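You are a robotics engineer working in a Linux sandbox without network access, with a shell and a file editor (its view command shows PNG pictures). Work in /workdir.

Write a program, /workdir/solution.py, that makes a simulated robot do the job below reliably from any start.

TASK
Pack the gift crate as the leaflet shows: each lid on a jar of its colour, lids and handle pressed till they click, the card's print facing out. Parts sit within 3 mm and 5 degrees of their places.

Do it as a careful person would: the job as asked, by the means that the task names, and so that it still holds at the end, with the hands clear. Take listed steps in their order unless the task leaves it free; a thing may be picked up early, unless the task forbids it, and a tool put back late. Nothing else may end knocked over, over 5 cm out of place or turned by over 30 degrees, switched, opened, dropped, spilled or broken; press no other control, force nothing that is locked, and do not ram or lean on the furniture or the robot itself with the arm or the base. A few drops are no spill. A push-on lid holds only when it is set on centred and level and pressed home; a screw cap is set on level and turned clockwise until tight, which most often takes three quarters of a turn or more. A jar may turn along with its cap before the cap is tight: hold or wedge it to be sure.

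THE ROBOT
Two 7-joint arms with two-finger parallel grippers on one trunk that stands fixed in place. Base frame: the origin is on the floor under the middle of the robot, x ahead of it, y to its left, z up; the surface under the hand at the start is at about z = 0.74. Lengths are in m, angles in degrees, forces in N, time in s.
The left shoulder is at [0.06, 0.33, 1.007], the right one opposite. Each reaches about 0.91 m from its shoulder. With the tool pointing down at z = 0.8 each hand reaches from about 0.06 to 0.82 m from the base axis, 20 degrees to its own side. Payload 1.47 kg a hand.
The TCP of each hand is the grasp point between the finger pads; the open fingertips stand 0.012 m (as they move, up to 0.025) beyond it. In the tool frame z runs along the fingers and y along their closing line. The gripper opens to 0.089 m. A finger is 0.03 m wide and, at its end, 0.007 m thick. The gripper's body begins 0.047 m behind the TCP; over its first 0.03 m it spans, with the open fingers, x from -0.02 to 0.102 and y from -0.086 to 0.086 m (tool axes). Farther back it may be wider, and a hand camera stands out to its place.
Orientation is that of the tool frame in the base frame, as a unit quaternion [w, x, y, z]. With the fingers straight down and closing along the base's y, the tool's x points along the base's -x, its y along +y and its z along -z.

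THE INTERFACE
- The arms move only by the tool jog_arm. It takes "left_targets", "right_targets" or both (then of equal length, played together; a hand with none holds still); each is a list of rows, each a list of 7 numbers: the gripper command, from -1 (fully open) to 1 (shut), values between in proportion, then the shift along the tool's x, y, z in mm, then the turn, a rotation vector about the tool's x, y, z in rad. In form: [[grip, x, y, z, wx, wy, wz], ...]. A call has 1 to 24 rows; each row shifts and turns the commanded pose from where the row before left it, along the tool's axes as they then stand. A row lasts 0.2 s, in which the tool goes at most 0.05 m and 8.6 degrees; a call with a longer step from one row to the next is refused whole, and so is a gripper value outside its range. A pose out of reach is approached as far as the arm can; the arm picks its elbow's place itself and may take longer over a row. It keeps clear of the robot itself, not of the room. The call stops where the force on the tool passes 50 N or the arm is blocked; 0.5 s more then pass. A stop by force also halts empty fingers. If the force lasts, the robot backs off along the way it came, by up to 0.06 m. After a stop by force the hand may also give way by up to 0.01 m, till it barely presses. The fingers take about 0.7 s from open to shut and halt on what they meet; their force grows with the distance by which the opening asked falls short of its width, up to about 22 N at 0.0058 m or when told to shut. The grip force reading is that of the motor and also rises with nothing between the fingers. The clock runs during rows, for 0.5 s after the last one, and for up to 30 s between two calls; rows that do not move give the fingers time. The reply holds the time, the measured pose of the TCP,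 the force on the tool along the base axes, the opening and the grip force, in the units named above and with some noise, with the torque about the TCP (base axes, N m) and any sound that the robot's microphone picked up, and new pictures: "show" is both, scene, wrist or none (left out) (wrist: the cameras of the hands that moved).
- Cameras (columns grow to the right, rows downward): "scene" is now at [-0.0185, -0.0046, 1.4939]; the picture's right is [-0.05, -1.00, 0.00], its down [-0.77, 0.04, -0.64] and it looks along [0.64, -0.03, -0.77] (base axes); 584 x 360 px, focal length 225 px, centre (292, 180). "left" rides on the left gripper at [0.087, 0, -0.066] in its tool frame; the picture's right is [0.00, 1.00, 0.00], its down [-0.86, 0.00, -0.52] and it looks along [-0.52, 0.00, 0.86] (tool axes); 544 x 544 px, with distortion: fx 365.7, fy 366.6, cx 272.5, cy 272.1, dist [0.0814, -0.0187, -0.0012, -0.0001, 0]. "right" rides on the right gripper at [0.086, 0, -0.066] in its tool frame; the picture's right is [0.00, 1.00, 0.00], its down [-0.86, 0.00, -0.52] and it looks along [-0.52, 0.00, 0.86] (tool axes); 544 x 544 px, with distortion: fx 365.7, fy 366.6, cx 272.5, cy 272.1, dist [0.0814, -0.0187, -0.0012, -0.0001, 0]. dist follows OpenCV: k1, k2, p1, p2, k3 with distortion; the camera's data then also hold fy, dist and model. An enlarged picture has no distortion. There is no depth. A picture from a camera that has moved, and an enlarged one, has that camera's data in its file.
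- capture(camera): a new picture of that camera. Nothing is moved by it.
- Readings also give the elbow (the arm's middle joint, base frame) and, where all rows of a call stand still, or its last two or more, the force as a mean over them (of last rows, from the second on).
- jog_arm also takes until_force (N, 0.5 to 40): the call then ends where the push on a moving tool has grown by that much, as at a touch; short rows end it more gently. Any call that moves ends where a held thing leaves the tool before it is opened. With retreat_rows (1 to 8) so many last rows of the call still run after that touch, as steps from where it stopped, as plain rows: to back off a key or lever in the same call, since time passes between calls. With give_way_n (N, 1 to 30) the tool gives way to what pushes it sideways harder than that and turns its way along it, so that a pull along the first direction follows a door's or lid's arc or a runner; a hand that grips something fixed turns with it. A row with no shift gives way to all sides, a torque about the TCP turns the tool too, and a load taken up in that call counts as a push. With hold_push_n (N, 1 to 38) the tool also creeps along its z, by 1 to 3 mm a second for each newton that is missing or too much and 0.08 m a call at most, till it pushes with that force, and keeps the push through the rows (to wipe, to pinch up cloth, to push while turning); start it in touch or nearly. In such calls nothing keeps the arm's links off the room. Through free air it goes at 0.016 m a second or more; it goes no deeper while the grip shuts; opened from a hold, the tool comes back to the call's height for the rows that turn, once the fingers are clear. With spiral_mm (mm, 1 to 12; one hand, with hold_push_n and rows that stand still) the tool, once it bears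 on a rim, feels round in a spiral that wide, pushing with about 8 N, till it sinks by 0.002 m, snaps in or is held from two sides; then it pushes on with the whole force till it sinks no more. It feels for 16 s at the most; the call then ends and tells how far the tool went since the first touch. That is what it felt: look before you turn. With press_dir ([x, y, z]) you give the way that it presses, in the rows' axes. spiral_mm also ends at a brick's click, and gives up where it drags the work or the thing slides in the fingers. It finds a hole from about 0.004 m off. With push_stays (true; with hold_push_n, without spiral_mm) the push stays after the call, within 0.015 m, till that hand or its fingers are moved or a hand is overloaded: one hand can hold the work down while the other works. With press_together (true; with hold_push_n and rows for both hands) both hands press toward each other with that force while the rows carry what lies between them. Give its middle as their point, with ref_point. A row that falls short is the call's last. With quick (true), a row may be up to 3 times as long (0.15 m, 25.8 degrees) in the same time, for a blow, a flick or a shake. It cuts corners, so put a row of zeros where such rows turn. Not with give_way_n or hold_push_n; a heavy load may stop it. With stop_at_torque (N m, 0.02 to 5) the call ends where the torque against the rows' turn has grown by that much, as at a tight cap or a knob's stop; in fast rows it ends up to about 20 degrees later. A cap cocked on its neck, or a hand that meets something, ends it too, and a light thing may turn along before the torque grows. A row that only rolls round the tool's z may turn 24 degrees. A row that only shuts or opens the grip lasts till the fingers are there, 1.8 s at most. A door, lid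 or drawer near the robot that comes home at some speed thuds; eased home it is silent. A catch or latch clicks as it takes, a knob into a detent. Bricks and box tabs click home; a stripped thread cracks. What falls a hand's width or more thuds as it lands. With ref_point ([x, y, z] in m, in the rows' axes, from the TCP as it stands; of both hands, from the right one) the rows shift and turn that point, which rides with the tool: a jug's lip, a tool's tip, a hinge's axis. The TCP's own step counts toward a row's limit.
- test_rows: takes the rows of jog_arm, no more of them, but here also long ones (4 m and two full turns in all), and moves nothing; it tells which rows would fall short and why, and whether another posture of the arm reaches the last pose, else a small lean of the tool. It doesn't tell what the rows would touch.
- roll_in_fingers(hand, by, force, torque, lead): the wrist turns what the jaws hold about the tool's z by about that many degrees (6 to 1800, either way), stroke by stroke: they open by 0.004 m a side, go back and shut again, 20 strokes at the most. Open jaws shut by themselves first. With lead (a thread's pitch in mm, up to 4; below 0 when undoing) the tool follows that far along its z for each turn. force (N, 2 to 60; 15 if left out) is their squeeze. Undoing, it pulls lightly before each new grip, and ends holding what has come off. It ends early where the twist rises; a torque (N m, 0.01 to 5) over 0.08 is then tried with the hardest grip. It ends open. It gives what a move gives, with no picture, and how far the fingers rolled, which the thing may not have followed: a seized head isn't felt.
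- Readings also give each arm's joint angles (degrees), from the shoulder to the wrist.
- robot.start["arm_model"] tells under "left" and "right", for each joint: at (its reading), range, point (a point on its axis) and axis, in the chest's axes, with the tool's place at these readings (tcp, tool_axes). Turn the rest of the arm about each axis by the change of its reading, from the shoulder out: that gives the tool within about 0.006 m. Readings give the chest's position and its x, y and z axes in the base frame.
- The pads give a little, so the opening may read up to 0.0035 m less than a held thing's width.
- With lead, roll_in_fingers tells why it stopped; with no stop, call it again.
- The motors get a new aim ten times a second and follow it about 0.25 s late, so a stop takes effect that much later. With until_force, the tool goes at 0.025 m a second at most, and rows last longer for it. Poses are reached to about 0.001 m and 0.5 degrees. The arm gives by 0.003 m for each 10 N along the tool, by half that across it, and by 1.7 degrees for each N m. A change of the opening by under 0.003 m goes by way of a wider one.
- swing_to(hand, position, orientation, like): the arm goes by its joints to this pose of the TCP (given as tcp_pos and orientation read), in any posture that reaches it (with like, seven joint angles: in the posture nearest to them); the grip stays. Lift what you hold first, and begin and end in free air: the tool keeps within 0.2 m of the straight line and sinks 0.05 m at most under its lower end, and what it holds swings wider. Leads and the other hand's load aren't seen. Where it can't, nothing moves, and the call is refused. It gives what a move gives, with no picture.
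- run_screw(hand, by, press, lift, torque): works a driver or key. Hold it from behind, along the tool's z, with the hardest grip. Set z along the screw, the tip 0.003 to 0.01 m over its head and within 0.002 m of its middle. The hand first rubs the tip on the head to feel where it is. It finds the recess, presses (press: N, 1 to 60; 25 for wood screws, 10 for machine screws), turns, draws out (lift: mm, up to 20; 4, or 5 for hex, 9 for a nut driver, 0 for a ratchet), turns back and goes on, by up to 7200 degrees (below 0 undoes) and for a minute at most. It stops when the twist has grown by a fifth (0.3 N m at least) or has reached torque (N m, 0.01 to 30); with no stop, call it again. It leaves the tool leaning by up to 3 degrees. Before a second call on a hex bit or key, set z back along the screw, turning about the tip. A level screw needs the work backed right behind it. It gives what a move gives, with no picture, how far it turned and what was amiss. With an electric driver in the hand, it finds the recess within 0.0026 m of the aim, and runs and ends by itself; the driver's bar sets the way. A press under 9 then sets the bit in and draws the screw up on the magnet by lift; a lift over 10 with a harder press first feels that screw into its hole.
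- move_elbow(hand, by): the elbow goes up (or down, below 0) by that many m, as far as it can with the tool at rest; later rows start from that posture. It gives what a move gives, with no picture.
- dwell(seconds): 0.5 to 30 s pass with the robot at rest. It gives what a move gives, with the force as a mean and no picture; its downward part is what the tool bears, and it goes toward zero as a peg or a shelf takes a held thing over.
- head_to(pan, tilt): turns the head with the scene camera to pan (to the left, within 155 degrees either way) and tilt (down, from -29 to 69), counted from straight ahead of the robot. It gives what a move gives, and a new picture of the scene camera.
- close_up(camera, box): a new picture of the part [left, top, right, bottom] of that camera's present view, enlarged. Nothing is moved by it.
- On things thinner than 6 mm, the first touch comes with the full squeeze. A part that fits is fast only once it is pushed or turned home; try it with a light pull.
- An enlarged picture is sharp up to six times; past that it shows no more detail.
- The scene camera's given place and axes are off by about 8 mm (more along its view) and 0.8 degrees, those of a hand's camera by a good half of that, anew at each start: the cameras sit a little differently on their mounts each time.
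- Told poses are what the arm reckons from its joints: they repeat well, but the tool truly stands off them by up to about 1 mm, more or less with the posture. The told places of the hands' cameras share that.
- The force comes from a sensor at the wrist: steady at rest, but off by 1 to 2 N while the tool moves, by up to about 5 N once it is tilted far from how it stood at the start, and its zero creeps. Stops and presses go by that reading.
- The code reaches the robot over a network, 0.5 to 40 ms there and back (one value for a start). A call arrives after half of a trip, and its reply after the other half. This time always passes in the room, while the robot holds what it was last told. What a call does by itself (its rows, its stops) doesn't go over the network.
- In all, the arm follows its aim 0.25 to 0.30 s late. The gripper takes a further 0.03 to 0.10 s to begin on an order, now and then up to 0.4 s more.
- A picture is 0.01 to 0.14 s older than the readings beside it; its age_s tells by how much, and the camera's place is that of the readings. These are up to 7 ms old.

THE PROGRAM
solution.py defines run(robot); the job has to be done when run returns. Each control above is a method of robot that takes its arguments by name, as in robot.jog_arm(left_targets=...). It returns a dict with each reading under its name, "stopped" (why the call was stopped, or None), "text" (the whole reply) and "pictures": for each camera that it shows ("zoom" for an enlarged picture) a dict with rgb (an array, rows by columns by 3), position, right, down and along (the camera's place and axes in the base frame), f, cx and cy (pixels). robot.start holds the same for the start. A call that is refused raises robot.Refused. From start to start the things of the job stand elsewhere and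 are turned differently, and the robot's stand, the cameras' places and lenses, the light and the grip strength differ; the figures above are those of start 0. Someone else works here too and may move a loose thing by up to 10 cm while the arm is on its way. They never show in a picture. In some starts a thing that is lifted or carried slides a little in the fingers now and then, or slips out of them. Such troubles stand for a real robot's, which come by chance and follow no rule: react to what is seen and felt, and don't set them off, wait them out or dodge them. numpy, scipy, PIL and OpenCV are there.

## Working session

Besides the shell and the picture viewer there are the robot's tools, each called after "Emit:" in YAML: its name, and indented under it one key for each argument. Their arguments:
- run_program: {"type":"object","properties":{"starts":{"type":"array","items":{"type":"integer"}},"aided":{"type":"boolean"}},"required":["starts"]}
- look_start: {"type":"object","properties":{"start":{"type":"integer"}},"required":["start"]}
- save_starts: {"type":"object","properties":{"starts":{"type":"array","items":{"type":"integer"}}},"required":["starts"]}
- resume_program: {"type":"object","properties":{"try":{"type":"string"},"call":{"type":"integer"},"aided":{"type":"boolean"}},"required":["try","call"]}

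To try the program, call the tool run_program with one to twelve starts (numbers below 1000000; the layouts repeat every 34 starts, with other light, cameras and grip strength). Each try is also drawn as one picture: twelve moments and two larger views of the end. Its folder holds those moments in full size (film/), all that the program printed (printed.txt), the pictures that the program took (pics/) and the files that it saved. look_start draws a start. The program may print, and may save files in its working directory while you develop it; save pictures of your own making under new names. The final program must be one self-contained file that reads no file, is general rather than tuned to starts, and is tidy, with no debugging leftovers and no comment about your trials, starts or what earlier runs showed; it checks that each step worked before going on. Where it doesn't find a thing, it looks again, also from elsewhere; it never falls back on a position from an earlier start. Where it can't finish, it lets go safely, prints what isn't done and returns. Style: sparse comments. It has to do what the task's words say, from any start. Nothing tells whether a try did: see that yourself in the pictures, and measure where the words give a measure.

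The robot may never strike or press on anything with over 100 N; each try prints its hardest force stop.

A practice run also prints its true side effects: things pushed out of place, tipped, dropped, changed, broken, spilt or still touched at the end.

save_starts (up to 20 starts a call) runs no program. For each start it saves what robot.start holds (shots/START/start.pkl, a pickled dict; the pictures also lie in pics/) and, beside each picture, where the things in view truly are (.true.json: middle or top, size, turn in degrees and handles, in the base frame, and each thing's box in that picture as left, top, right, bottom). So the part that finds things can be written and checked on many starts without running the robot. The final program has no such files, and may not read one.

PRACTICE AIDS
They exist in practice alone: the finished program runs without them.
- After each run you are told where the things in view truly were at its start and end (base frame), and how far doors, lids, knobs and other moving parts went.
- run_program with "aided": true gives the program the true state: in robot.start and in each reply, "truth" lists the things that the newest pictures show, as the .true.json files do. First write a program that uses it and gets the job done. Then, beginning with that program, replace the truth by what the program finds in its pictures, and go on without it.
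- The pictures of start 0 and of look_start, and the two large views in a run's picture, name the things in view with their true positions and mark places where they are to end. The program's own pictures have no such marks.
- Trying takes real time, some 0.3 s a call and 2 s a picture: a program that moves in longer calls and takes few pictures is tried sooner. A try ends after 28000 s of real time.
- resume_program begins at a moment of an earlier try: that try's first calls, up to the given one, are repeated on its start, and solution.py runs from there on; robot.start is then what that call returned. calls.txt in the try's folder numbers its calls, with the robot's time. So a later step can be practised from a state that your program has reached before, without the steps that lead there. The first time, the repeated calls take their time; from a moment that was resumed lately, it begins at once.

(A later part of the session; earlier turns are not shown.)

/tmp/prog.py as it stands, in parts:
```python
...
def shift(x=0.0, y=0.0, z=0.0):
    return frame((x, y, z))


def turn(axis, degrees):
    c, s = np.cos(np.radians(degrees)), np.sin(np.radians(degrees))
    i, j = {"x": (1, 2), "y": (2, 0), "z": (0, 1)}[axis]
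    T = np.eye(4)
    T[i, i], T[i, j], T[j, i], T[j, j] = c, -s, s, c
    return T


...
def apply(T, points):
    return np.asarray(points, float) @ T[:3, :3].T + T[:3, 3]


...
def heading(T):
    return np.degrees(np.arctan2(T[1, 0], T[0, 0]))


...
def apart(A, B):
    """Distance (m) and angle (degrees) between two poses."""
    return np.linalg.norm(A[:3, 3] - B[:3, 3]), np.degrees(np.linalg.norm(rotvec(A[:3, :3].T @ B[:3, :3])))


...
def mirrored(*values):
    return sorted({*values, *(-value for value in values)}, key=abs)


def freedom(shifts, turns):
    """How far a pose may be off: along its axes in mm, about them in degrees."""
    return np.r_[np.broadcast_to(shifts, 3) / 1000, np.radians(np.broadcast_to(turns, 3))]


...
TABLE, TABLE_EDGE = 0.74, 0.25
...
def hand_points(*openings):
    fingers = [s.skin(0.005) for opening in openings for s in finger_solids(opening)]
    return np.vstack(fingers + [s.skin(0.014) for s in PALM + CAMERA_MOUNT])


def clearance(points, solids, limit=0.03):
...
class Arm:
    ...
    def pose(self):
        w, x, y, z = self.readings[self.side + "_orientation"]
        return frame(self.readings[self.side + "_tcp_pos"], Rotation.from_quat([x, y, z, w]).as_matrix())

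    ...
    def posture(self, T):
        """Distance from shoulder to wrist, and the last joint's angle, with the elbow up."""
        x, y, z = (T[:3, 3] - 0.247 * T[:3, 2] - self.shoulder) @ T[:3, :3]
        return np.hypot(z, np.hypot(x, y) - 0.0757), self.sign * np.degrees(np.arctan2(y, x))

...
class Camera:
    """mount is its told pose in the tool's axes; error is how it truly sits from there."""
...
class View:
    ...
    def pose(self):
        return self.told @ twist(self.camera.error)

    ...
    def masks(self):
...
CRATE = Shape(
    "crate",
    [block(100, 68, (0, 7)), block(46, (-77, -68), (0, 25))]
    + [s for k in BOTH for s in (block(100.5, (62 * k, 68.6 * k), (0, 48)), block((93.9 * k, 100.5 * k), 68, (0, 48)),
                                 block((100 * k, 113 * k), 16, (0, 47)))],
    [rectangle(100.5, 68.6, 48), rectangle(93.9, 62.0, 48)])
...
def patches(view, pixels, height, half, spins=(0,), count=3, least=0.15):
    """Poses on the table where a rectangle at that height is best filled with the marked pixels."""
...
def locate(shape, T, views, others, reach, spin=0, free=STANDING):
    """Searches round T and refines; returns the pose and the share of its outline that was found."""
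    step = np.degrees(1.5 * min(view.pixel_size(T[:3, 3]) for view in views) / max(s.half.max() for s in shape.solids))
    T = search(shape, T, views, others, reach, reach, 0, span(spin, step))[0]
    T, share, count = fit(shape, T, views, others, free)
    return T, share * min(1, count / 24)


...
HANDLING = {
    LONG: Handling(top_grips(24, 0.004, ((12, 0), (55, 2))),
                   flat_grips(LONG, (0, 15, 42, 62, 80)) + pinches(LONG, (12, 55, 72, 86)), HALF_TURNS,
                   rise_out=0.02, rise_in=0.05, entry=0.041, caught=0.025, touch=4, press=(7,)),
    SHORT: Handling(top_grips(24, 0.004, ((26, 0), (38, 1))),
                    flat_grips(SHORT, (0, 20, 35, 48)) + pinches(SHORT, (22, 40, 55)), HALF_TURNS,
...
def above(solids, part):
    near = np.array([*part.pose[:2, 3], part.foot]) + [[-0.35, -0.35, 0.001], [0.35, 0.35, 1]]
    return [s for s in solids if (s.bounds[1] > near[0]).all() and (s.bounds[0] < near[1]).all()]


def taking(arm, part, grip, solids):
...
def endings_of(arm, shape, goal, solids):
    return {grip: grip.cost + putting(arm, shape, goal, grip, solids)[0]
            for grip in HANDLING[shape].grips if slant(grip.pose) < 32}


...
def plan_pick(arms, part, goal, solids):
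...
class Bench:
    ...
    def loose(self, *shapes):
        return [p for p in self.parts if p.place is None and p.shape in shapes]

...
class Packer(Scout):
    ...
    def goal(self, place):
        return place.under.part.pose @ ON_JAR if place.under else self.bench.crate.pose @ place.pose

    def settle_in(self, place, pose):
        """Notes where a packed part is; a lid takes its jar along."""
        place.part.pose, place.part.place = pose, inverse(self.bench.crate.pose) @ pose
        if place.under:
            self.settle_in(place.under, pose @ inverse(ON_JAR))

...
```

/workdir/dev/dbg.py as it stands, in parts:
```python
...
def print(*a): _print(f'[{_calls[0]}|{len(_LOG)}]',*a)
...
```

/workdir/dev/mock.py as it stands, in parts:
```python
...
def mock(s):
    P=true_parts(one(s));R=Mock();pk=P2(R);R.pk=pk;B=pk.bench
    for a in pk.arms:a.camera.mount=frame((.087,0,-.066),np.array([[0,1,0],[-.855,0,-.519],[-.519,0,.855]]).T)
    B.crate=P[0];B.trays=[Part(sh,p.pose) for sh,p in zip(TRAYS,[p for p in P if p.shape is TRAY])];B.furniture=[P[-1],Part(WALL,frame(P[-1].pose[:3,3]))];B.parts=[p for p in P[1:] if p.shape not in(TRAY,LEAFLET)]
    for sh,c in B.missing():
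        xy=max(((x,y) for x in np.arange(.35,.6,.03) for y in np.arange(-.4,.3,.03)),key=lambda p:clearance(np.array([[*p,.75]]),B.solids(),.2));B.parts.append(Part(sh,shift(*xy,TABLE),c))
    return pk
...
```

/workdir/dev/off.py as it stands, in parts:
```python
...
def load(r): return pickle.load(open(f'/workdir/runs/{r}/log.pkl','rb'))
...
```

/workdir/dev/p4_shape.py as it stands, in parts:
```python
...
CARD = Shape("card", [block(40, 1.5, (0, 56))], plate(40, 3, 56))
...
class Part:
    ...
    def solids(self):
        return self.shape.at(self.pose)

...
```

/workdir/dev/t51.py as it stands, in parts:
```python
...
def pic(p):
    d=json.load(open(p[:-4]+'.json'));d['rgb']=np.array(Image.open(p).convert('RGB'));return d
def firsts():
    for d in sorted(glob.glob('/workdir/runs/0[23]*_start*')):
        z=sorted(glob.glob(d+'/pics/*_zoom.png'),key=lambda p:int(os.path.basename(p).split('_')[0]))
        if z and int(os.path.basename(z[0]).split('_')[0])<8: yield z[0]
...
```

View /workdir/pics/m.png

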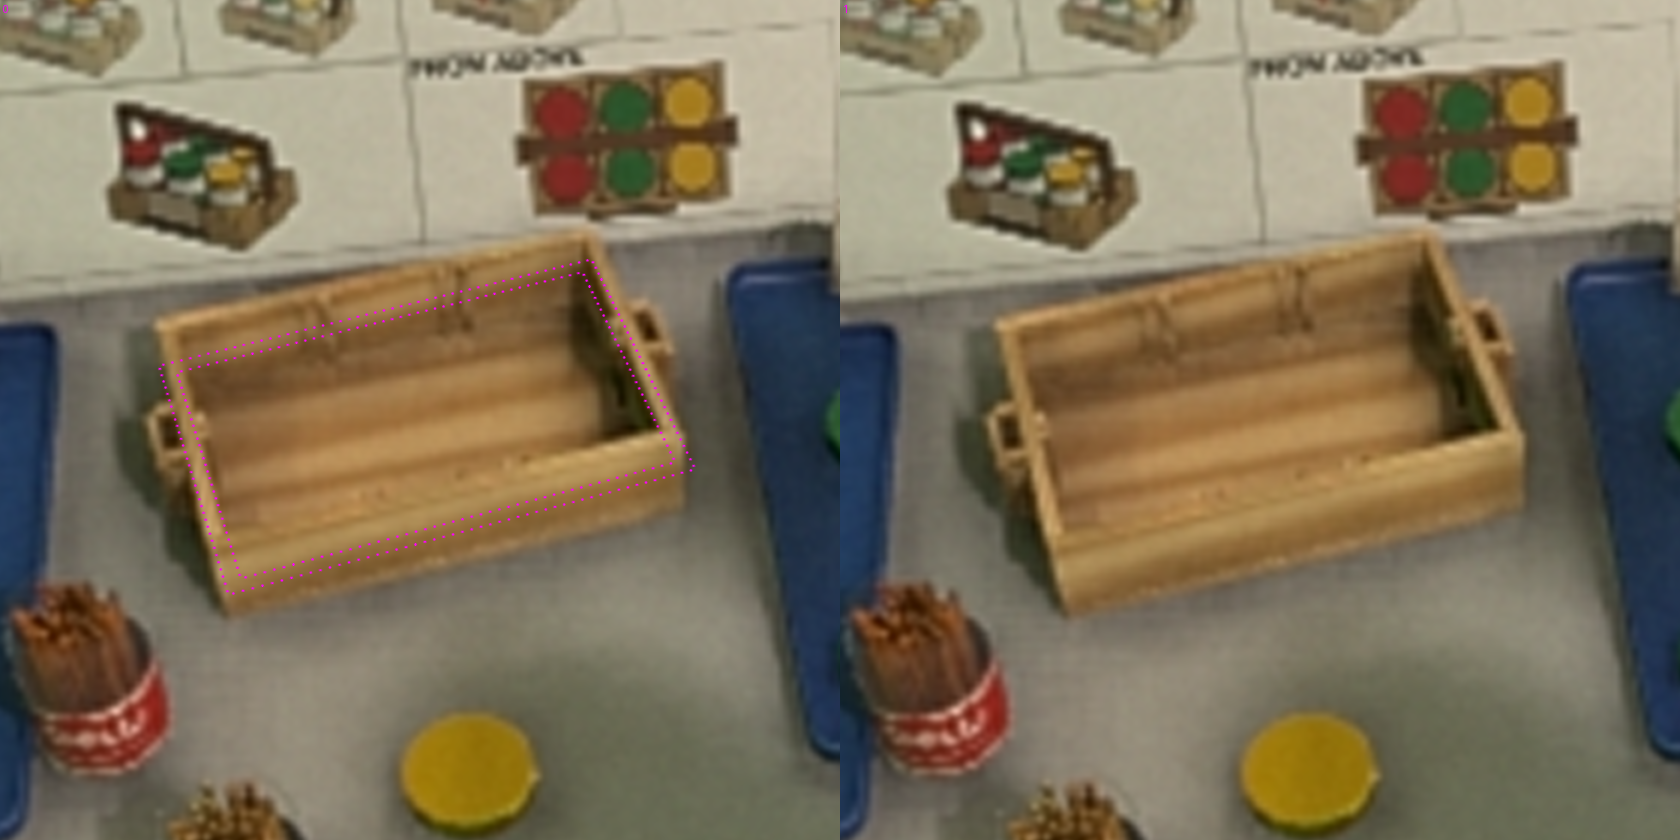

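```bash
cd /workdir/dev; cat > t52.py <<'E'
from t51 import *
def job(p):
    v=View(Camera('scene'),pic(p))
    guesses = patches(v, v.masks["wood"], 0.03, (0.105, 0.073), range(0, 180, 6), 2)
    F=freedom((10, 10, 8), (0.5, 0.5, 10))
    old=max((locate(CRATE, T, [v], (), 0.02, 8, F) for T in guesses),key=lambda f:f[1])
    t=time.time()
    found = [locate(CRATE, shift(x,y)@T, [v], (), 0.008, 8, F) for T in guesses for x in mirrored(0,.016) for y in mirrored(0,.016)]
    T,s=max(found,key=lambda f:f[1]);o=max(f[1] for f in found if apart(f[0],T)[0]>.012)
    return p.split('/')[-3],np.round(T[:3,3],3).tolist(),round(heading(T)),round(float(s),2),'old',round(float(old[1]),2),np.round((T-old[0])[:3,3]*1000),'rival',round(float(o),2),round(time.time()-t,1)
seen=set()
for p in firsts():
    s=p.split('/')[-3].split('start')[1]
    if s not in seen: seen.add(s);print(*job(p))
E
time python t52.py
```

```text
020_start2 [0.636, -0.103, 0.736] 93 0.9 old 0.89 [0. 0. 0.] rival 0.63 0.4
020_start3 [0.579, -0.04, 0.739] 95 0.85 old 0.85 [0. 0. 0.] rival 0.69 0.4
020_start5 [0.525, -0.042, 0.735] 4 0.95 old 0.93 [ 0.  0. -0.] rival 0.77 0.4
020_start6 [0.588, -0.06, 0.735] 90 0.92 old 0.92 [0. 0. 0.] rival 0.48 0.4
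021_start13 [0.596, -0.064, 0.742] 90 0.89 old 0.89 [0. 0. 0.] rival 0.56 0.4
021_start15 [0.581, 0.07, 0.747] 90 0.92 old 0.92 [0. 0. 0.] rival 0.69 0.4
021_start17 [0.483, -0.111, 0.725] 169 0.89 old 0.82 [ 7. -1. -1.] rival 0.65 0.4
021_start36 [0.611, -0.082, 0.736] 92 0.89 old 0.89 [0. 0. 0.] rival 0.51 0.4
021_start37 [0.573, -0.051, 0.744] 95 0.9 old 0.89 [ 0. -0. -0.] rival 0.56 0.4
021_start39 [0.518, -0.057, 0.743] 3 0.96 old 0.95 [-0. -0.  0.] rival 0.65 0.4
021_start40 [0.586, -0.066, 0.737] 90 0.93 old 0.92 [ 0. -0. -0.] rival 0.72 0.4
021_start41 [0.611, -0.068, 0.727] 38 0.9 old 0.85 [  7.  -4. -11.] rival 0.87 0.4
021_start42 [0.597, -0.002, 0.738] 90 0.94 old 0.94 [-0. -0.  0.] rival 0.53 0.4
021_start43 [0.452, -0.059, 0.733] 0 0.97 old 0.97 [0. 0. 0.] rival 0.49 0.4
022_start70 [0.626, -0.077, 0.749] 93 0.85 old 0.85 [ 0.  0. -0.] rival 0.53 0.4
022_start71 [0.587, -0.047, 0.732] 96 0.91 old 0.9 [-0. -0.  0.] rival 0.65 0.4
022_start74 [0.591, -0.059, 0.729] 89 0.93 old 0.91 [ 0. -0. -0.] rival 0.88 0.4
022_start75 [0.626, -0.066, 0.719] 38 0.89 old 0.79 [ 21.  -6. -25.] rival 0.81 0.4
022_start76 [0.59, -0.012, 0.732] 90 0.94 old 0.94 [0. 0. 0.] rival 0.65 0.4
022_start81 [0.595, -0.047, 0.729] 90 0.89 old 0.89 [-0.  0.  0.] rival 0.45 0.4
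024_start8 [0.587, -0.003, 0.747] 91 0.92 old 0.92 [0. 0. 0.] rival 0.58 0.4
027_start104 [0.625, -0.1, 0.743] 93 0.88 old 0.87 [-0.  0.  0.] rival 0.53 0.4
027_start69 [0.625, -0.179, 0.729] 89 0.89 old 0.78 [ 4. -1. -2.] rival 0.79 0.4
027_start73 [0.517, -0.044, 0.749] 5 0.98 old 0.9 [ 0. -0.  0.] rival 0.87 0.4
027_start78 [0.63, 0.073, 0.738] -1 0.95 old 0.94 [ 0.  0. -0.] rival 0.73 0.4
027_start79 [0.58, -0.066, 0.734] 91 0.88 old 0.82 [-1. -0.  1.] rival 0.74 0.4
027_start82 [0.725, -0.163, 0.738] 1 0.74 old 0.71 [ 8. -1. -7.] rival 0.68 0.4
029_start103 [0.658, -0.184, 0.745] 89 0.93 old 0.92 [ 0. -0. -0.] rival 0.56 0.4
029_start112 [0.611, 0.083, 0.747] -1 0.94 old 0.93 [ 0.  0. -0.] rival 0.71 0.4
029_start113 [0.606, -0.067, 0.755] 91 0.85 old 0.84 [-18.  -2.  22.] rival 0.82 0.4
029_start116 [0.702, -0.141, 0.741] 0 0.88 old 0.87 [-0. -0.  0.] rival 0.61 0.4
029_start19 [0.648, -0.101, 0.741] 92 0.86 old 0.86 [0. 0. 0.] rival 0.62 0.4
029_start68 [0.587, -0.048, 0.761] 91 0.87 old 0.79 [-25.   5.  24.] rival 0.78 0.4
029_start72 [0.577, 0.053, 0.755] 92 0.96 old 0.95 [ 0.  0. -0.] rival 0.73 0.4
029_start80 [0.686, -0.119, 0.744] 164 0.97 old 0.89 [ 1. -0.  0.] rival 0.75 0.4
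029_start84 [0.652, 0.01, 0.736] 89 0.9 old 0.89 [-0. -0.  0.] rival 0.52 0.4
029_start86 [0.672, -0.117, 0.732] 82 0.8 old 0.8 [0. 0. 0.] rival 0.74 0.4
032_start105 [0.598, -0.059, 0.746] 95 0.9 old 0.9 [0. 0. 0.] rival 0.81 0.4
032_start107 [0.507, -0.042, 0.739] 4 0.95 old 0.94 [ 0. -0. -0.] rival 0.55 0.4
032_start109 [0.634, -0.065, 0.741] 38 0.89 old 0.89 [-0. -0.  0.] rival 0.69 0.4
032_start111 [0.46, -0.057, 0.752] 2 0.96 old 0.96 [0. 0. 0.] rival 0.87 0.4
032_start117 [0.571, 0.047, 0.737] 89 0.93 old 0.93 [0. 0. 0.] rival 0.7 0.4
032_start119 [0.483, -0.11, 0.747] 168 0.91 old 0.9 [ 0. -0. -0.] rival 0.77 0.4
033_start20 [0.584, -0.093, 0.751] 91 0.82 old 0.83 [ 0.  0. -0.] rival 0.77 0.4
033_start21 [0.591, -0.067, 0.742] 90 0.97 old 0.97 [0. 0. 0.] rival 0.6 0.4
033_start22 [0.595, -0.068, 0.742] 89 0.9 old 0.9 [-0.  0.  0.] rival 0.66 0.4
033_start23 [0.617, 0.046, 0.735] 170 0.92 old 0.91 [ 0. -0.  0.] rival 0.74 0.4
033_start24 [0.459, -0.109, 0.747] 117 0.93 old 0.93 [-0. -0.  0.] rival 0.62 0.4
033_start25 [0.716, 0.101, 0.737] 54 0.81 old 0.81 [0. 0. 0.] rival 0.76 0.4
033_start26 [0.594, -0.067, 0.744] 90 0.95 old 0.95 [ 0. -0. -0.] rival 0.62 0.4
033_start27 [0.564, -0.075, 0.744] 84 0.87 old 0.79 [ 0. -0.  0.] rival 0.68 0.4
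033_start28 [0.599, -0.125, 0.728] 86 0.9 old 0.9 [0. 0. 0.] rival 0.67 0.4
033_start29 [0.66, 0.021, 0.748] 100 0.71 old 0.56 [21.  4. 11.] rival 0.63 0.4
real	0m37.270s
user	0m36.836s
sys	0m0.640s
```

```bash
cd /workdir/dev; python - <<'E'
import json
for t in json.load(open('/workdir/shots/29/pics/000_scene.true.json'))[:20] if isinstance(json.load(open('/workdir/shots/29/pics/000_scene.true.json')),list) else [json.load(open('/workdir/shots/29/pics/000_scene.true.json'))]:
    print(str(t)[:200])
E
cat p1_model.py | sed -n 1,131p; sed -n 100,190p p4_shape.py
```

```text
{'time_s': 0.0, 'things': [{'name': 'gift crate', 'centre': [0.664, 0.033, 0.764], 'size': [0.228, 0.146, 0.048], 'yaw': 101.0, 'tilt': 0, 'foot_top_z': [0.74, 0.788], 'box': [267, 133, 326, 172]}, {'

# ---------------------------------------------------------------- solids

TABLE, TABLE_EDGE = 0.74, 0.25
TRAY_FLOOR = 0.004
DOWN = turn("y", 180)


@dataclass
class Solid:
    """A box, or a cylinder about its own z."""
    pose: np.ndarray
    half: np.ndarray
    round: bool = False

    def at(self, T):
        return Solid(T @ self.pose, self.half, self.round)

    @cached_property
    def bounds(self):
        size = np.abs(self.pose[:3, :3]) @ self.half
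        return self.pose[:3, 3] - size, self.pose[:3, 3] + size

    def distance(self, points):
        q = np.abs((points - self.pose[:3, 3]) @ self.pose[:3, :3])
        if self.round:
            q = np.stack([np.hypot(q[..., 0], q[..., 1]), q[..., 2]], -1) - self.half[1:]
        else:
            q = q - self.half
        return np.linalg.norm(np.maximum(q, 0), axis=-1) + np.minimum(q.max(-1), 0)

    def may_hide(self, eye, points):
        to, rays = self.pose[:3, 3] - eye, unit(points - eye)
        return (to @ to - (rays @ to).max() ** 2) < (np.linalg.norm(self.half) + 0.005) ** 2

    def hides(self, eye, points, grow=0.0):
        back = inverse(self.pose)
        o = apply(back, eye)
        d = apply(back, points) - o
        d = np.where(np.abs(d) < 1e-9, 1e-9, d)
        half = self.half + grow
        a, b = (-half - o) / d, (half - o) / d
        enter, leave = np.minimum(a, b).max(-1), np.maximum(a, b).min(-1)
        if self.round:
            dd = (d[..., :2] ** 2).sum(-1)
            mid = -(d[..., :2] @ o[:2]) / dd
            chord = mid ** 2 - (o[:2] @ o[:2] - half[0] ** 2) / dd
            root = np.sqrt(np.maximum(chord, 0))
            enter, leave = np.maximum(enter, mid - root), np.minimum(leave, mid + root)
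        return (enter < leave) & (enter < 1) & (leave > 0)

    def skin(self, spacing):
        axes = [np.linspace(-h, h, int(np.ceil(2 * h / spacing)) + 1) for h in self.half]
        p = np.stack(np.meshgrid(*axes), -1).reshape(-1, 3)
        p = p[(np.abs(p) > self.half - 1e-9).any(1)]
        if self.round:
            p[:, :2] = unit(p[:, :2]) * np.abs(p[:, :2]).max(1, keepdims=True)
        return apply(self.pose, p)

    def facets(self, spacing):
        """Points spread over the surface, and for each its outward normal times its area."""
        points, areas = [], []
        for normal in np.vstack([np.eye(3), -np.eye(3)]):
            counts = np.where(normal, 1, np.ceil(2 * self.half / spacing))
            grid = np.stack(np.meshgrid(*[(2 * np.arange(n) + 1) / n - 1 for n in counts]), -1).reshape(-1, 3)
            points.append((grid + normal) * self.half)
            areas += [4 * self.half.prod() * normal / self.half / len(grid)] * len(grid)
        p, a = np.vstack(points), np.array(areas)
        if self.round:
            p[:, :2] = unit(p[:, :2]) * np.abs(p[:, :2]).max(1, keepdims=True)
            a[:, :2] = unit(p[:, :2]) * np.linalg.norm(a[:, :2], axis=1, keepdims=True)
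        return apply(self.pose, p), a @ self.pose[:3, :3].T


def block(x, y, z):
    """A box given by its extents in mm; a single number stands for plus and minus that."""
    ends = np.array([(-e, e) if np.isscalar(e) else sorted(e) for e in (x, y, z)]) / 1000
    return Solid(frame(ends.mean(1)), (ends[:, 1] - ends[:, 0]) / 2)


def drum(radius, z):
    return Solid(block(radius, radius, z).pose, block(radius, radius, z).half, True)


def link(a, b, width, thickness):
    a, b = np.array([0, *a]) / 1000, np.array([0, *b]) / 1000
    pose = frame((a + b) / 2) @ turn("x", np.degrees(np.arctan2(b[2] - a[2], b[1] - a[1])))
    return Solid(pose, np.array([width / 2000, np.linalg.norm(b - a) / 2, thickness / 2000]))


def fingertip(opening):
    """How far the fingertips stand beyond the TCP."""
    return np.sqrt(0.052 ** 2 - (opening / 2 - 0.010) ** 2) - 0.0268


def finger_solids(opening):
    w, tip = opening * 500, fingertip(opening) * 1000
    pivot = (w + 12, tip - 47)
    knuckle = (np.interp(w, (0, 22, 44), (48, 66, 81)), np.interp(w, (0, 22, 44), (-41, -50, -67)))
    one = [block(15, (w, w + 7), (tip - 40, tip)), block(8, (w + 7, w + 14), (tip - 42, tip - 8)),
           block(14, (w + 2, w + 20), (tip - 54, tip - 40)), link(pivot, (22, -52), 28, 12),
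           link(pivot, knuckle, 16, 13), link(knuckle, (45, -82), 16, 14)]
    return one + [s.at(turn("z", 180)) for s in one]


PALM = [block((-24, 30), 54, (-90, -47)), block((-36, 38), 56, (-150, -90)), drum(50, (-200, -150)),
        drum(68, (-310, -190)), block((-56, -30), 16, (-126, -78))]
CAMERA_MOUNT = [block(14, 14, 14).at(shift(0.092, 0, -0.083) @ turn("y", -31)),
                block(30, 7, 7).at(shift(0.060, 0, -0.104) @ turn("y", -31))]


def hand_solids(T, opening):
    return [s.at(T) for s in finger_solids(opening) + PALM + CAMERA_MOUNT]


@cache
def hand_points(*openings):
    fingers = [s.skin(0.005) for opening in openings for s in finger_solids(opening)]
    return np.vstack(fingers + [s.skin(0.014) for s in PALM + CAMERA_MOUNT])


def clearance(points, solids, limit=0.03):
    points = points[points[:, 2] < max((s.bounds[1][2] for s in solids), default=0) + limit]
    low, high = points.min(0, initial=9) - limit, points.max(0, initial=-9) + limit
    best = limit
    for s in solids:
        a, b = s.bounds
        if (a < high).all() and (b > low).all():
            near = points[points[:, 2] < b[2] + limit]
            best = min(best, s.distance(near).min(initial=limit))
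    return best

    def outline(self, T, view, others=()):
        points, tangents, white = self.shape.outline(T @ self.pose, view, others)
        return apply(self.pose, points), tangents @ self.pose[:3, :3].T, white


BOTH = (1, -1)
LEANING = turn("y", -60)

CRATE = Shape(
    "crate",
    [block(100, 68, (0, 7)), block(46, (-77, -68), (0, 25))]
    + [s for k in BOTH for s in (block(100.5, (62 * k, 68.6 * k), (0, 48)), block((93.9 * k, 100.5 * k), 68, (0, 48)),
                                 block((100 * k, 113 * k), 16, (0, 47)))],
    [rectangle(100.5, 68.6, 48), rectangle(93.9, 62.0, 48)])
TRAY = Shape(
    "tray",
    [block(140, 125, (0, 4))] + [s for k in BOTH for s in (block(140, (121.5 * k, 125 * k), (0, 12)),
                                                           block((136.5 * k, 140 * k), 125, (0, 12)))],
    [polyline(*ends, spacing=8) for k in BOTH for ends in (((-128, 125 * k, 11), (128, 125 * k, 11)),
                                                           ((140 * k, -113, 11), (140 * k, 113, 11)))])
LEAFLET = Shape(
    "leaflet",
    [block((0, 297), 210, (-30, 0)).at(LEANING), block((90, 150), 210, (0, 150)), block((45, 150), 210, (0, 75))],
    [moved(LEANING, rectangle((1, 297), 210, 0, spacing=10))])
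WALL = Shape("wall", [block((190, 300), 1500, (0, 800))], [])
LONG = Shape("long divider", [block(93, 2, (0, 40))], plate(93, 4, 40, 2), marks=slot(32, 38, 20) + slot(-32, 38, 20))
SHORT = Shape("short divider", [block(61, 2, (0, 40))], plate(61, 4, 40, 2), marks=slot(0, 2, 20))
CARD = Shape("card", [block(40, 1.5, (0, 56))], plate(40, 3, 56))
HANDLE = Shape(
    "handle",
    [block(109, 9, (107, 119))] + [block((101.5 * k, 109.5 * k), 9, (0, 107)) for k in BOTH],
    [line for k in BOTH for line in (polyline((-108, 8.7 * k, 119), (108, 8.7 * k, 119), facing=(0, -k, 0.3)),
                                     polyline((-108, 8.7 * k, 107), (108, 8.7 * k, 107), facing=(0, k, 0)),
                                     polyline((108.5 * k, -8, 119), (108.5 * k, 8, 119), spacing=1.5))]
    + [polyline((u * j, 8.9 * k, 102), (u * j, 8.9 * k, 25), spacing=6)
       for u in (101.5, 109.5) for j in BOTH for k in BOTH])
JAR = Shape(
    "jar", [drum(26, (0, 73)), drum(23.5, (73, 85))],
    [circle(26.3, 47.3, 1, 96, white=True), circle(26.3, 11.4, 1, 32, white=True), circle(26.3, 50, -1, 40)],
    opaque=[drum(26, (8, 49)), drum(20, (49, 80))], side=(26.3, 8, 70),
    paint=[circle(26, z, 1, 36) for z in (16, 26, 42)], bare=[circle(26, 60, 1, 36), circle(29, -3, 1, 36)])
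STICKS = [circle(radius, 82, 0, 9) for radius in (5, 11)] + [circle(20, z, 1, 24) for z in (62, 74)]
LID = Shape(
    "lid", [drum(26.5, (0, 12))],
    [circle(25.5, 12, 1), circle(26.5, 0, 1), circle(26.5, 11, -1, 64), moved(turn("x", 180), circle(26.5, 0, -1)),
     circle(23.8, 0)],
    side=(26.5, 1, 11),
    paint=[circle(radius, 12, 0, radius) for radius in (7, 15, 23)],
    bare=[circle(33, 12, -1, 36), circle(33, 0, 1, 36)])
PADS = Shape("fingertips", [], [polyline(*ends, spacing=1.5) for k in BOTH for ends in (
    ((12, 44.85 * k, 11.4), (-14, 44.85 * k, 11.4)), ((-15.6, 44.85 * k, 10), (-15.6, 44.85 * k, -17)),
    ((15, 51.9 * k, 12), (15, 51.9 * k, -4)), ((15, 44.4 * k, 10.3), (15, 52.9 * k, 10.3)))])

COLOURS = ("red", "green", "yellow")
ACROSS, UPSIDE_DOWN = turn("z", -90), LID.flips[1]
CLIPS = ([(LONG, shift(0.118, 0, 0.006) @ ACROSS), (SHORT, shift(0.081, 0, 0.006) @ ACROSS),
          (SHORT, shift(0.044, 0, 0.006) @ ACROSS)],
         [(HANDLE, shift(0, -0.088, 0.006)), (CARD, shift(0.122, 0.036, 0.006) @ ACROSS)])
TRAYS = [Shape("tray", TRAY.solids + clips, TRAY.lines) for clips in (
    [block(6, 4, (4, 18)).at(shift(x, y * k))
     for x, y in ((0.118, 0.063), (0.081, 0.042), (0.044, 0.042)) for k in BOTH],
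    [block((99 * k, 115 * k), (-102, -74), (4, 28)) for k in BOTH]
    + [block((116, 128), (y - 4, y + 4), (4, 21)) for y in (12, 60)])]


@dataclass(eq=False)
class Part:
    shape: Shape
    pose: np.ndarray
    colour: str = ""
    quality: float = 1.0
    blur: float = 0.01
    place: np.ndarray = None    # its pose in the crate's axes, once it is packed
    tray: "Part" = None         # the tray in whose clip it stands
    astray: bool = False        # it has fallen, and may lie in any way

    def __str__(self):
        return f"{self.colour} {self.shape.name}".strip()

    @property
    def solids(self):
        return self.shape.at(self.pose)

    @property
    def middle(self):
        return apply(self.pose, self.shape.middle)

    @property
    def foot(self):
        return apply(self.pose, self.shape.skin)[:, 2].min()
```

```bash
cd /workdir/dev; cat ed.py; grep -n "flips" p4_shape.py | head; cat > t53.py <<'E'
# card-only planning over crate poses
from mock import *
def setup(s,x,y,yaw,lx=None):
    pk=mock(s);B=pk.bench;B.crate.pose=shift(x,y,TABLE)@turn('z',yaw)@shift(0,.0036,0)
    for pl in pk.places[:-1]:
        p=next(p for p in B.loose(pl.shape) if p.colour==pl.colour);pl.part=p;p.tray=None;pk.settle_in(pl,B.crate.pose@pl.pose)
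    return pk
if __name__=='__main__':
    import json
    for t in json.load(open('/workdir/shots/29/pics/000_scene.true.json'))['things']: print(t['name'],t['centre'],t['yaw'])
    for s in [0,1,2,3,4,5,6,7,8,9,14,44,45,46,47,49,50,51,52,53]:
        B=mock(s).bench;print(s,B.crate.pose[:2,3],round(heading(B.crate.pose)),B.loose(CARD)[0].pose[:2,3],B.furniture[0].pose[:2,3])
E
python t53.py
```

```text
def sub(f,a,b):
    s=open(f).read();assert s.count(a)==1,(f,s.count(a),a[:60]);open(f,'w').write(s.replace(a,b))
def span_(f,a,z,b):
    s=open(f).read();assert s.count(a)==1,(f,s.count(a),a);i=s.index(a);j=s.index(z,i+len(a)) if z else len(s);open(f,'w').write(s[:i]+b+s[j:])
72:    def flips(self):
155:ACROSS, UPSIDE_DOWN = turn("z", -90), LID.flips[1]
gift crate [0.664, 0.033, 0.764] 101.0
long divider [0.728, 0.32, 0.766] -90.0
short divider [0.654, 0.32, 0.766] 0.0
short divider [0.691, 0.32, 0.766] 0.0
chilli jar [0.288, 0.306, 0.782] -75.0
chilli jar [0.521, 0.166, 0.782] 4.0
celery jar [0.537, 0.363, 0.786] -103.0
celery jar [0.42, 0.106, 0.782] -145.0
cheese jar [0.783, 0.304, 0.782] -103.0
cheese jar [0.402, 0.292, 0.782] 60.0
gift card [0.732, -0.204, 0.774] -90.0
red lid [0.411, -0.296, 0.746] -111.0
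red lid [0.592, -0.418, 0.746] -35.0
green lid [0.512, -0.16, 0.75] 62.0
green lid [0.64, -0.174, 0.75] 94.0
yellow lid [0.48, 0.021, 0.746] 3.0
0 [ 0.5936 -0.06  ] -90 [ 0.748 -0.31 ] [ 0.787 -0.06 ]
1 [ 0.6496 -0.1761] -91 [ 0.782 -0.404] [ 0.837 -0.16 ]
2 [ 0.6316 -0.0948] -87 [ 0.782 -0.354] [ 0.837 -0.11 ]
3 [ 0.5886 -0.0467] -85 [ 0.732 -0.304] [ 0.787 -0.06 ]
4 [0.5756 0.0541] -88 [ 0.732 -0.204] [0.787 0.04 ]
5 [ 0.5243 -0.0486] -176 [ 0.782 -0.254] [ 0.837 -0.01 ]
6 [ 0.5936 -0.06  ] -90 [ 0.732 -0.304] [ 0.787 -0.06 ]
7 [ 0.6262 -0.0598] -142 [ 0.732 -0.304] [ 0.787 -0.06 ]
8 [ 0.5936 -0.01  ] -90 [ 0.732 -0.254] [ 0.787 -0.01 ]
9 [ 0.4619 -0.0494] 1 [ 0.732 -0.304] [ 0.787 -0.06 ]
14 [ 0.7001 -0.1514] -1 [ 0.787 -0.354] [ 0.837 -0.11 ]
44 [0.6151 0.0706] -1 [ 0.732 -0.204] [0.787 0.04 ]
45 [ 0.5936 -0.06  ] -90 [ 0.732 -0.304] [ 0.787 -0.06 ]
46 [ 0.6691 -0.1175] 165 [ 0.782 -0.354] [ 0.837 -0.11 ]
47 [ 0.5936 -0.06  ] -90 [ 0.732 -0.304] [ 0.787 -0.06 ]
49 [0.5826 0.058 ] -90 [ 0.732 -0.204] [0.787 0.04 ]
50 [0.6396 0.0019] -91 [ 0.782 -0.254] [ 0.837 -0.01 ]
51 [ 0.4843 -0.1125] 169 [ 0.782 -0.354] [ 0.837 -0.11 ]
52 [ 0.6756 -0.1215] -98 [ 0.782 -0.354] [ 0.837 -0.11 ]
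53 [ 0.6506 -0.0929] -88 [ 0.786 -0.343] [ 0.837 -0.11 ]
```

```bash
cd /workdir/dev; rm -rf /tmp/dev_bak10; cp -r /workdir/dev /tmp/dev_bak10; sed -n 68,78p p4_shape.py; cat > t54.py <<'E'
from t53 import *
pk=setup(4,.664,.033,101);B=pk.bench;goal=pk.goal(pk.places[-1]);card=B.loose(CARD)[0];so=B.solids(card)
def desc(g): 
    return f"x{g.pose[0,3]*1000:.0f} z{g.pose[2,3]*1000:.0f} lean{np.degrees(np.arctan2(-g.pose[0,2],-g.pose[2,2])):.0f} cam{np.sign(g.pose[1,1]):.0f}"
for a in pk.arms:
    print(a.side,'end',[(desc(g),round(c,1)) for g,c in endings_of(a,CARD,goal,so).items() if c<np.inf])
    print(a.side,'take',[(desc(g),round(c,1)) for g in HANDLING[CARD].grips if (c:=taking(a,card,g,above(so,card))[0])<np.inf])
c,p=plan_pick(pk.arms,card,goal,so);print(c,p.arm.side,desc(p.grip))
E
python t54.py
```

```text
    def middle(self):
        return (self.skin.min(0) + self.skin.max(0)) / 2

    @cached_property
    def flips(self):
        """No turn, and half turns about the three axes through the middle."""
        return [np.eye(4)] + [frame(self.middle) @ turn(axis, 180) @ frame(-self.middle) for axis in "xyz"]

    def visible(self, lines, T, view, others):
        lines = facing(np.vstack(lines), apply(inverse(T), view.eye))
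        points = apply(T, lines[:, :3])
left end []
left take []
right end []
right take [('x-12 z69 lean-30 cam1', np.float64(6.4)), ('x12 z69 lean30 cam-1', np.float64(1.1)), ('x-8 z71 lean-20 cam1', np.float64(1.7)), ('x8 z71 lean20 cam-1', np.float64(1.1)), ('x-4 z72 lean-10 cam1', np.float64(0.9)), ('x4 z72 lean10 cam-1', np.float64(1.2)), ('x-0 z73 lean-0 cam1', np.float64(0.4)), ('x0 z73 lean0 cam-1', np.float64(1.2)), ('x4 z72 lean10 cam1', np.float64(0.4)), ('x-4 z72 lean-10 cam-1', np.float64(1.8)), ('x8 z71 lean20 cam1', np.float64(0.4)), ('x-8 z71 lean-20 cam-1', np.float64(2.7)), ('x12 z69 lean30 cam1', np.float64(0.5)), ('x-12 z69 lean-30 cam-1', np.float64(4.5)), ('x20 z69 lean-30 cam1', np.float64(1.9)), ('x44 z69 lean30 cam-1', np.float64(1.0)), ('x24 z71 lean-20 cam1', np.float64(1.1)), ('x40 z71 lean20 cam-1', np.float64(1.1)), ('x28 z72 lean-10 cam1', np.float64(0.5)), ('x36 z72 lean10 cam-1', np.float64(1.1)), ('x32 z73 lean-0 cam1', np.float64(0.4)), ('x32 z73 lean0 cam-1', np.float64(1.2)), ('x36 z72 lean10 cam1', np.float64(0.4)), ('x28 z72 lean-10 cam-1', np.float64(1.3)), ('x40 z71 lean20 cam1', np.float64(0.4)), ('x24 z71 lean-20 cam-1', np.float64(2.0)), ('x44 z69 lean30 cam1', np.float64(0.5)), ('x20 z69 lean-30 cam-1', np.float64(2.8)), ('x-20 z69 lean30 cam-1', np.float64(1.1)), ('x-40 z71 lean-20 cam1', np.float64(3.6)), ('x-24 z71 lean20 cam-1', np.float64(1.1)), ('x-36 z72 lean-10 cam1', np.float64(1.5)), ('x-28 z72 lean10 cam-1', np.float64(1.2)), ('x-32 z73 lean-0 cam1', np.float64(0.7)), ('x-32 z73 lean0 cam-1', np.float64(1.6)), ('x-28 z72 lean10 cam1', np.float64(0.4)), ('x-36 z72 lean-10 cam-1', np.float64(2.4)), ('x-24 z71 lean20 cam1', np.float64(0.4)), ('x-40 z71 lean-20 cam-1', np.float64(4.2)), ('x-20 z69 lean30 cam1', np.float64(0.4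)), ('x-44 z69 lean-30 cam-1', np.float64(7.4))]Traceback (most recent call last):
  File "/workdir/dev/t54.py", line 8, in <module>
    c,p=plan_pick(pk.arms,card,goal,so);print(c,p.arm.side,desc(p.grip))
                                                ^^^^^
AttributeError: 'NoneType' object has no attribute 'arm'
```

```bash
cd /workdir/dev; cat > t54.py <<'E'
from t53 import *
pk=setup(4,.664,.033,101);B=pk.bench;goal=pk.goal(pk.places[-1]);card=B.loose(CARD)[0];so=B.solids(card)
def desc(g): 
    return f"x{g.pose[0,3]*1000:.0f} z{g.pose[2,3]*1000:.0f} lean{np.degrees(np.arctan2(-g.pose[0,2],-g.pose[2,2])):.0f} cam{np.sign(g.pose[1,1]):.0f}"
print(goal[:3,3])
for g in HANDLING[CARD].grips:
    T=goal@g.pose;pts=hand_points(g.release,g.width)
    cl={n:min(clearance(apply(shift(z=l)@T,pts),s) for l in np.arange(0,.13,.02)) for n,s in dict(leaf=B.furniture[0].solids,wall=B.furniture[1].solids,packed=[s for p in B.packed for s in p.solids],crate=B.crate.solids).items()}
    print(desc(g),[np.round(a.posture(T),3).tolist() for a in pk.arms],[round(a.posture(shift(z=.06)@T)[0],3) for a in pk.arms],{k:round(v*1000) for k,v in cl.items()})
E
python t54.py | sed 's/np.float64//g'
```

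```text
[0.7303 0.0459 0.752 ]
x-12 z69 lean-30 cam1 [[0.742, -52.949], [0.662, 98.211]] [(0.749), (0.667)] {'leaf': 30, 'wall': 30, 'packed': -6, 'crate': 4}
x12 z69 lean30 cam-1 [[0.588, 112.396], [0.749, -66.83]] [(0.592), (0.755)] {'leaf': 30, 'wall': 30, 'packed': -6, 'crate': 4}
x-8 z71 lean-20 cam1 [[0.713, -53.114], [0.67, 102.049]] [(0.721), (0.677)] {'leaf': 30, 'wall': 30, 'packed': -6, 'crate': 6}
x8 z71 lean20 cam-1 [[0.607, 117.289], [0.73, -67.829]] [(0.613), (0.737)] {'leaf': 30, 'wall': 30, 'packed': -6, 'crate': 6}
x-4 z72 lean-10 cam1 [[0.683, -54.129], [0.682, 105.436]] [(0.692), (0.689)] {'leaf': 30, 'wall': 30, 'packed': -6, 'crate': 9}
x4 z72 lean10 cam-1 [[0.63, 121.133], [0.712, -69.462]] [(0.638), (0.72)] {'leaf': 30, 'wall': 30, 'packed': -6, 'crate': 9}
x-0 z73 lean-0 cam1 [[0.655, -56.028], [0.696, 108.284]] [(0.664), (0.704)] {'leaf': 30, 'wall': 30, 'packed': -6, 'crate': 12}
x0 z73 lean0 cam-1 [[0.655, 123.972], [0.696, -71.716]] [(0.664), (0.704)] {'leaf': 30, 'wall': 30, 'packed': -6, 'crate': 12}
x4 z72 lean10 cam1 [[0.63, -58.867], [0.712, 110.538]] [(0.638), (0.72)] {'leaf': 30, 'wall': 30, 'packed': -6, 'crate': 9}
x-4 z72 lean-10 cam-1 [[0.683, 125.871], [0.682, -74.564]] [(0.692), (0.689)] {'leaf': 30, 'wall': 30, 'packed': -6, 'crate': 9}
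x8 z71 lean20 cam1 [[0.607, -62.711], [0.73, 112.171]] [(0.613), (0.737)] {'leaf': 30, 'wall': 30, 'packed': -6, 'crate': 6}
x-8 z71 lean-20 cam-1 [[0.713, 126.886], [0.67, -77.951]] [(0.721), (0.677)] {'leaf': 30, 'wall': 30, 'packed': -6, 'crate': 6}
x12 z69 lean30 cam1 [[0.588, -67.604], [0.749, 113.17]] [(0.592), (0.755)] {'leaf': 30, 'wall': 30, 'packed': -6, 'crate': 4}
x-12 z69 lean-30 cam-1 [[0.742, 127.051], [0.662, -81.789]] [(0.749), (0.667)] {'leaf': 30, 'wall': 30, 'packed': -6, 'crate': 4}
x20 z69 lean-30 cam1 [[0.721, -54.661], [0.667, 100.33]] [(0.727), (0.672)] {'leaf': 30, 'wall': 30, 'packed': -5, 'crate': 4}
x44 z69 lean30 cam-1 [[0.575, 110.112], [0.764, -65.016]] [(0.58), (0.77)] {'leaf': 30, 'wall': 30, 'packed': -5, 'crate': 4}
x24 z71 lean-20 cam1 [[0.693, -54.984], [0.677, 104.287]] [(0.701), (0.684)] {'leaf': 30, 'wall': 30, 'packed': -3, 'crate': 6}
x40 z71 lean20 cam-1 [[0.593, 114.99], [0.744, -65.834]] [(0.599), (0.751)] {'leaf': 30, 'wall': 30, 'packed': -3, 'crate': 6}
x28 z72 lean-10 cam1 [[0.665, -56.142], [0.691, 107.709]] [(0.673), (0.698)] {'leaf': 30, 'wall': 30, 'packed': 0, 'crate': 9}
x36 z72 lean10 cam-1 [[0.614, 118.891], [0.724, -67.323]] [(0.622), (0.732)] {'leaf': 30, 'wall': 30, 'packed': 0, 'crate': 9}
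x32 z73 lean-0 cam1 [[0.638, -58.168], [0.706, 110.519]] [(0.647), (0.714)] {'leaf': 30, 'wall': 30, 'packed': 3, 'crate': 12}
x32 z73 lean0 cam-1 [[0.638, 121.832], [0.706, -69.481]] [(0.647), (0.714)] {'leaf': 30, 'wall': 30, 'packed': 3, 'crate': 12}
x36 z72 lean10 cam1 [[0.614, -61.109], [0.724, 112.677]] [(0.622), (0.732)] {'leaf': 30, 'wall': 30, 'packed': 0, 'crate': 9}
x28 z72 lean-10 cam-1 [[0.665, 123.858], [0.691, -72.291]] [(0.673), (0.698)] {'leaf': 30, 'wall': 30, 'packed': 0, 'crate': 9}
x40 z71 lean20 cam1 [[0.593, -65.01], [0.744, 114.166]] [(0.599), (0.751)] {'leaf': 30, 'wall': 30, 'packed': -3, 'crate': 6}
x24 z71 lean-20 cam-1 [[0.693, 125.016], [0.677, -75.713]] [(0.701), (0.684)] {'leaf': 30, 'wall': 30, 'packed': -3, 'crate': 6}
x44 z69 lean30 cam1 [[0.575, -69.888], [0.764, 114.984]] [(0.58), (0.77)] {'leaf': 30, 'wall': 30, 'packed': -5, 'crate': 4}
x20 z69 lean-30 cam-1 [[0.721, 125.339], [0.667, -79.67]] [(0.727), (0.672)] {'leaf': 30, 'wall': 30, 'packed': -5, 'crate': 4}
x-44 z69 lean-30 cam1 [[0.764, -51.31], [0.658, 96.068]] [(0.771), (0.663)] {'leaf': 30, 'wall': 30, 'packed': -5, 'crate': 4}
x-20 z69 lean30 cam-1 [[0.602, 114.607], [0.734, -68.694]] [(0.606), (0.74)] {'leaf': 30, 'wall': 30, 'packed': -5, 'crate': 4}
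x-40 z71 lean-20 cam1 [[0.734, -51.332], [0.665, 99.773]] [(0.741), (0.671)] {'leaf': 30, 'wall': 30, 'packed': -3, 'crate': 6}
x-24 z71 lean20 cam-1 [[0.622, 119.497], [0.717, -69.883]] [(0.628), (0.724)] {'leaf': 30, 'wall': 30, 'packed': -3, 'crate': 6}
x-36 z72 lean-10 cam1 [[0.703, -52.214], [0.674, 103.112]] [(0.711), (0.682)] {'leaf': 30, 'wall': 30, 'packed': 0, 'crate': 9}
x-28 z72 lean10 cam-1 [[0.646, 123.274], [0.701, -71.662]] [(0.654), (0.709)] {'leaf': 30, 'wall': 30, 'packed': 0, 'crate': 9}
x-32 z73 lean-0 cam1 [[0.674, -53.99], [0.686, 105.989]] [(0.682), (0.695)] {'leaf': 30, 'wall': 30, 'packed': 3, 'crate': 12}
x-32 z73 lean0 cam-1 [[0.674, 126.01], [0.686, -74.011]] [(0.682), (0.695)] {'leaf': 30, 'wall': 30, 'packed': 3, 'crate': 12}
x-28 z72 lean10 cam1 [[0.646, -56.726], [0.701, 108.338]] [(0.654), (0.709)] {'leaf': 30, 'wall': 30, 'packed': 0, 'crate': 9}
x-36 z72 lean-10 cam-1 [[0.703, 127.786], [0.674, -76.888]] [(0.711), (0.682)] {'leaf': 30, 'wall': 30, 'packed': 0, 'crate': 9}
x-24 z71 lean20 cam1 [[0.622, -60.503], [0.717, 110.117]] [(0.628), (0.724)] {'leaf': 30, 'wall': 30, 'packed': -3, 'crate': 6}
x-40 z71 lean-20 cam-1 [[0.734, 128.668], [0.665, -80.227]] [(0.741), (0.671)] {'leaf': 30, 'wall': 30, 'packed': -3, 'crate': 6}
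x-20 z69 lean30 cam1 [[0.602, -65.393], [0.734, 111.306]] [(0.606), (0.74)] {'leaf': 30, 'wall': 30, 'packed': -5, 'crate': 4}
x-44 z69 lean-30 cam-1 [[0.764, 128.69], [0.658, -83.932]] [(0.771), (0.663)] {'leaf': 30, 'wall': 30, 'packed': -5, 'crate': 4}
```

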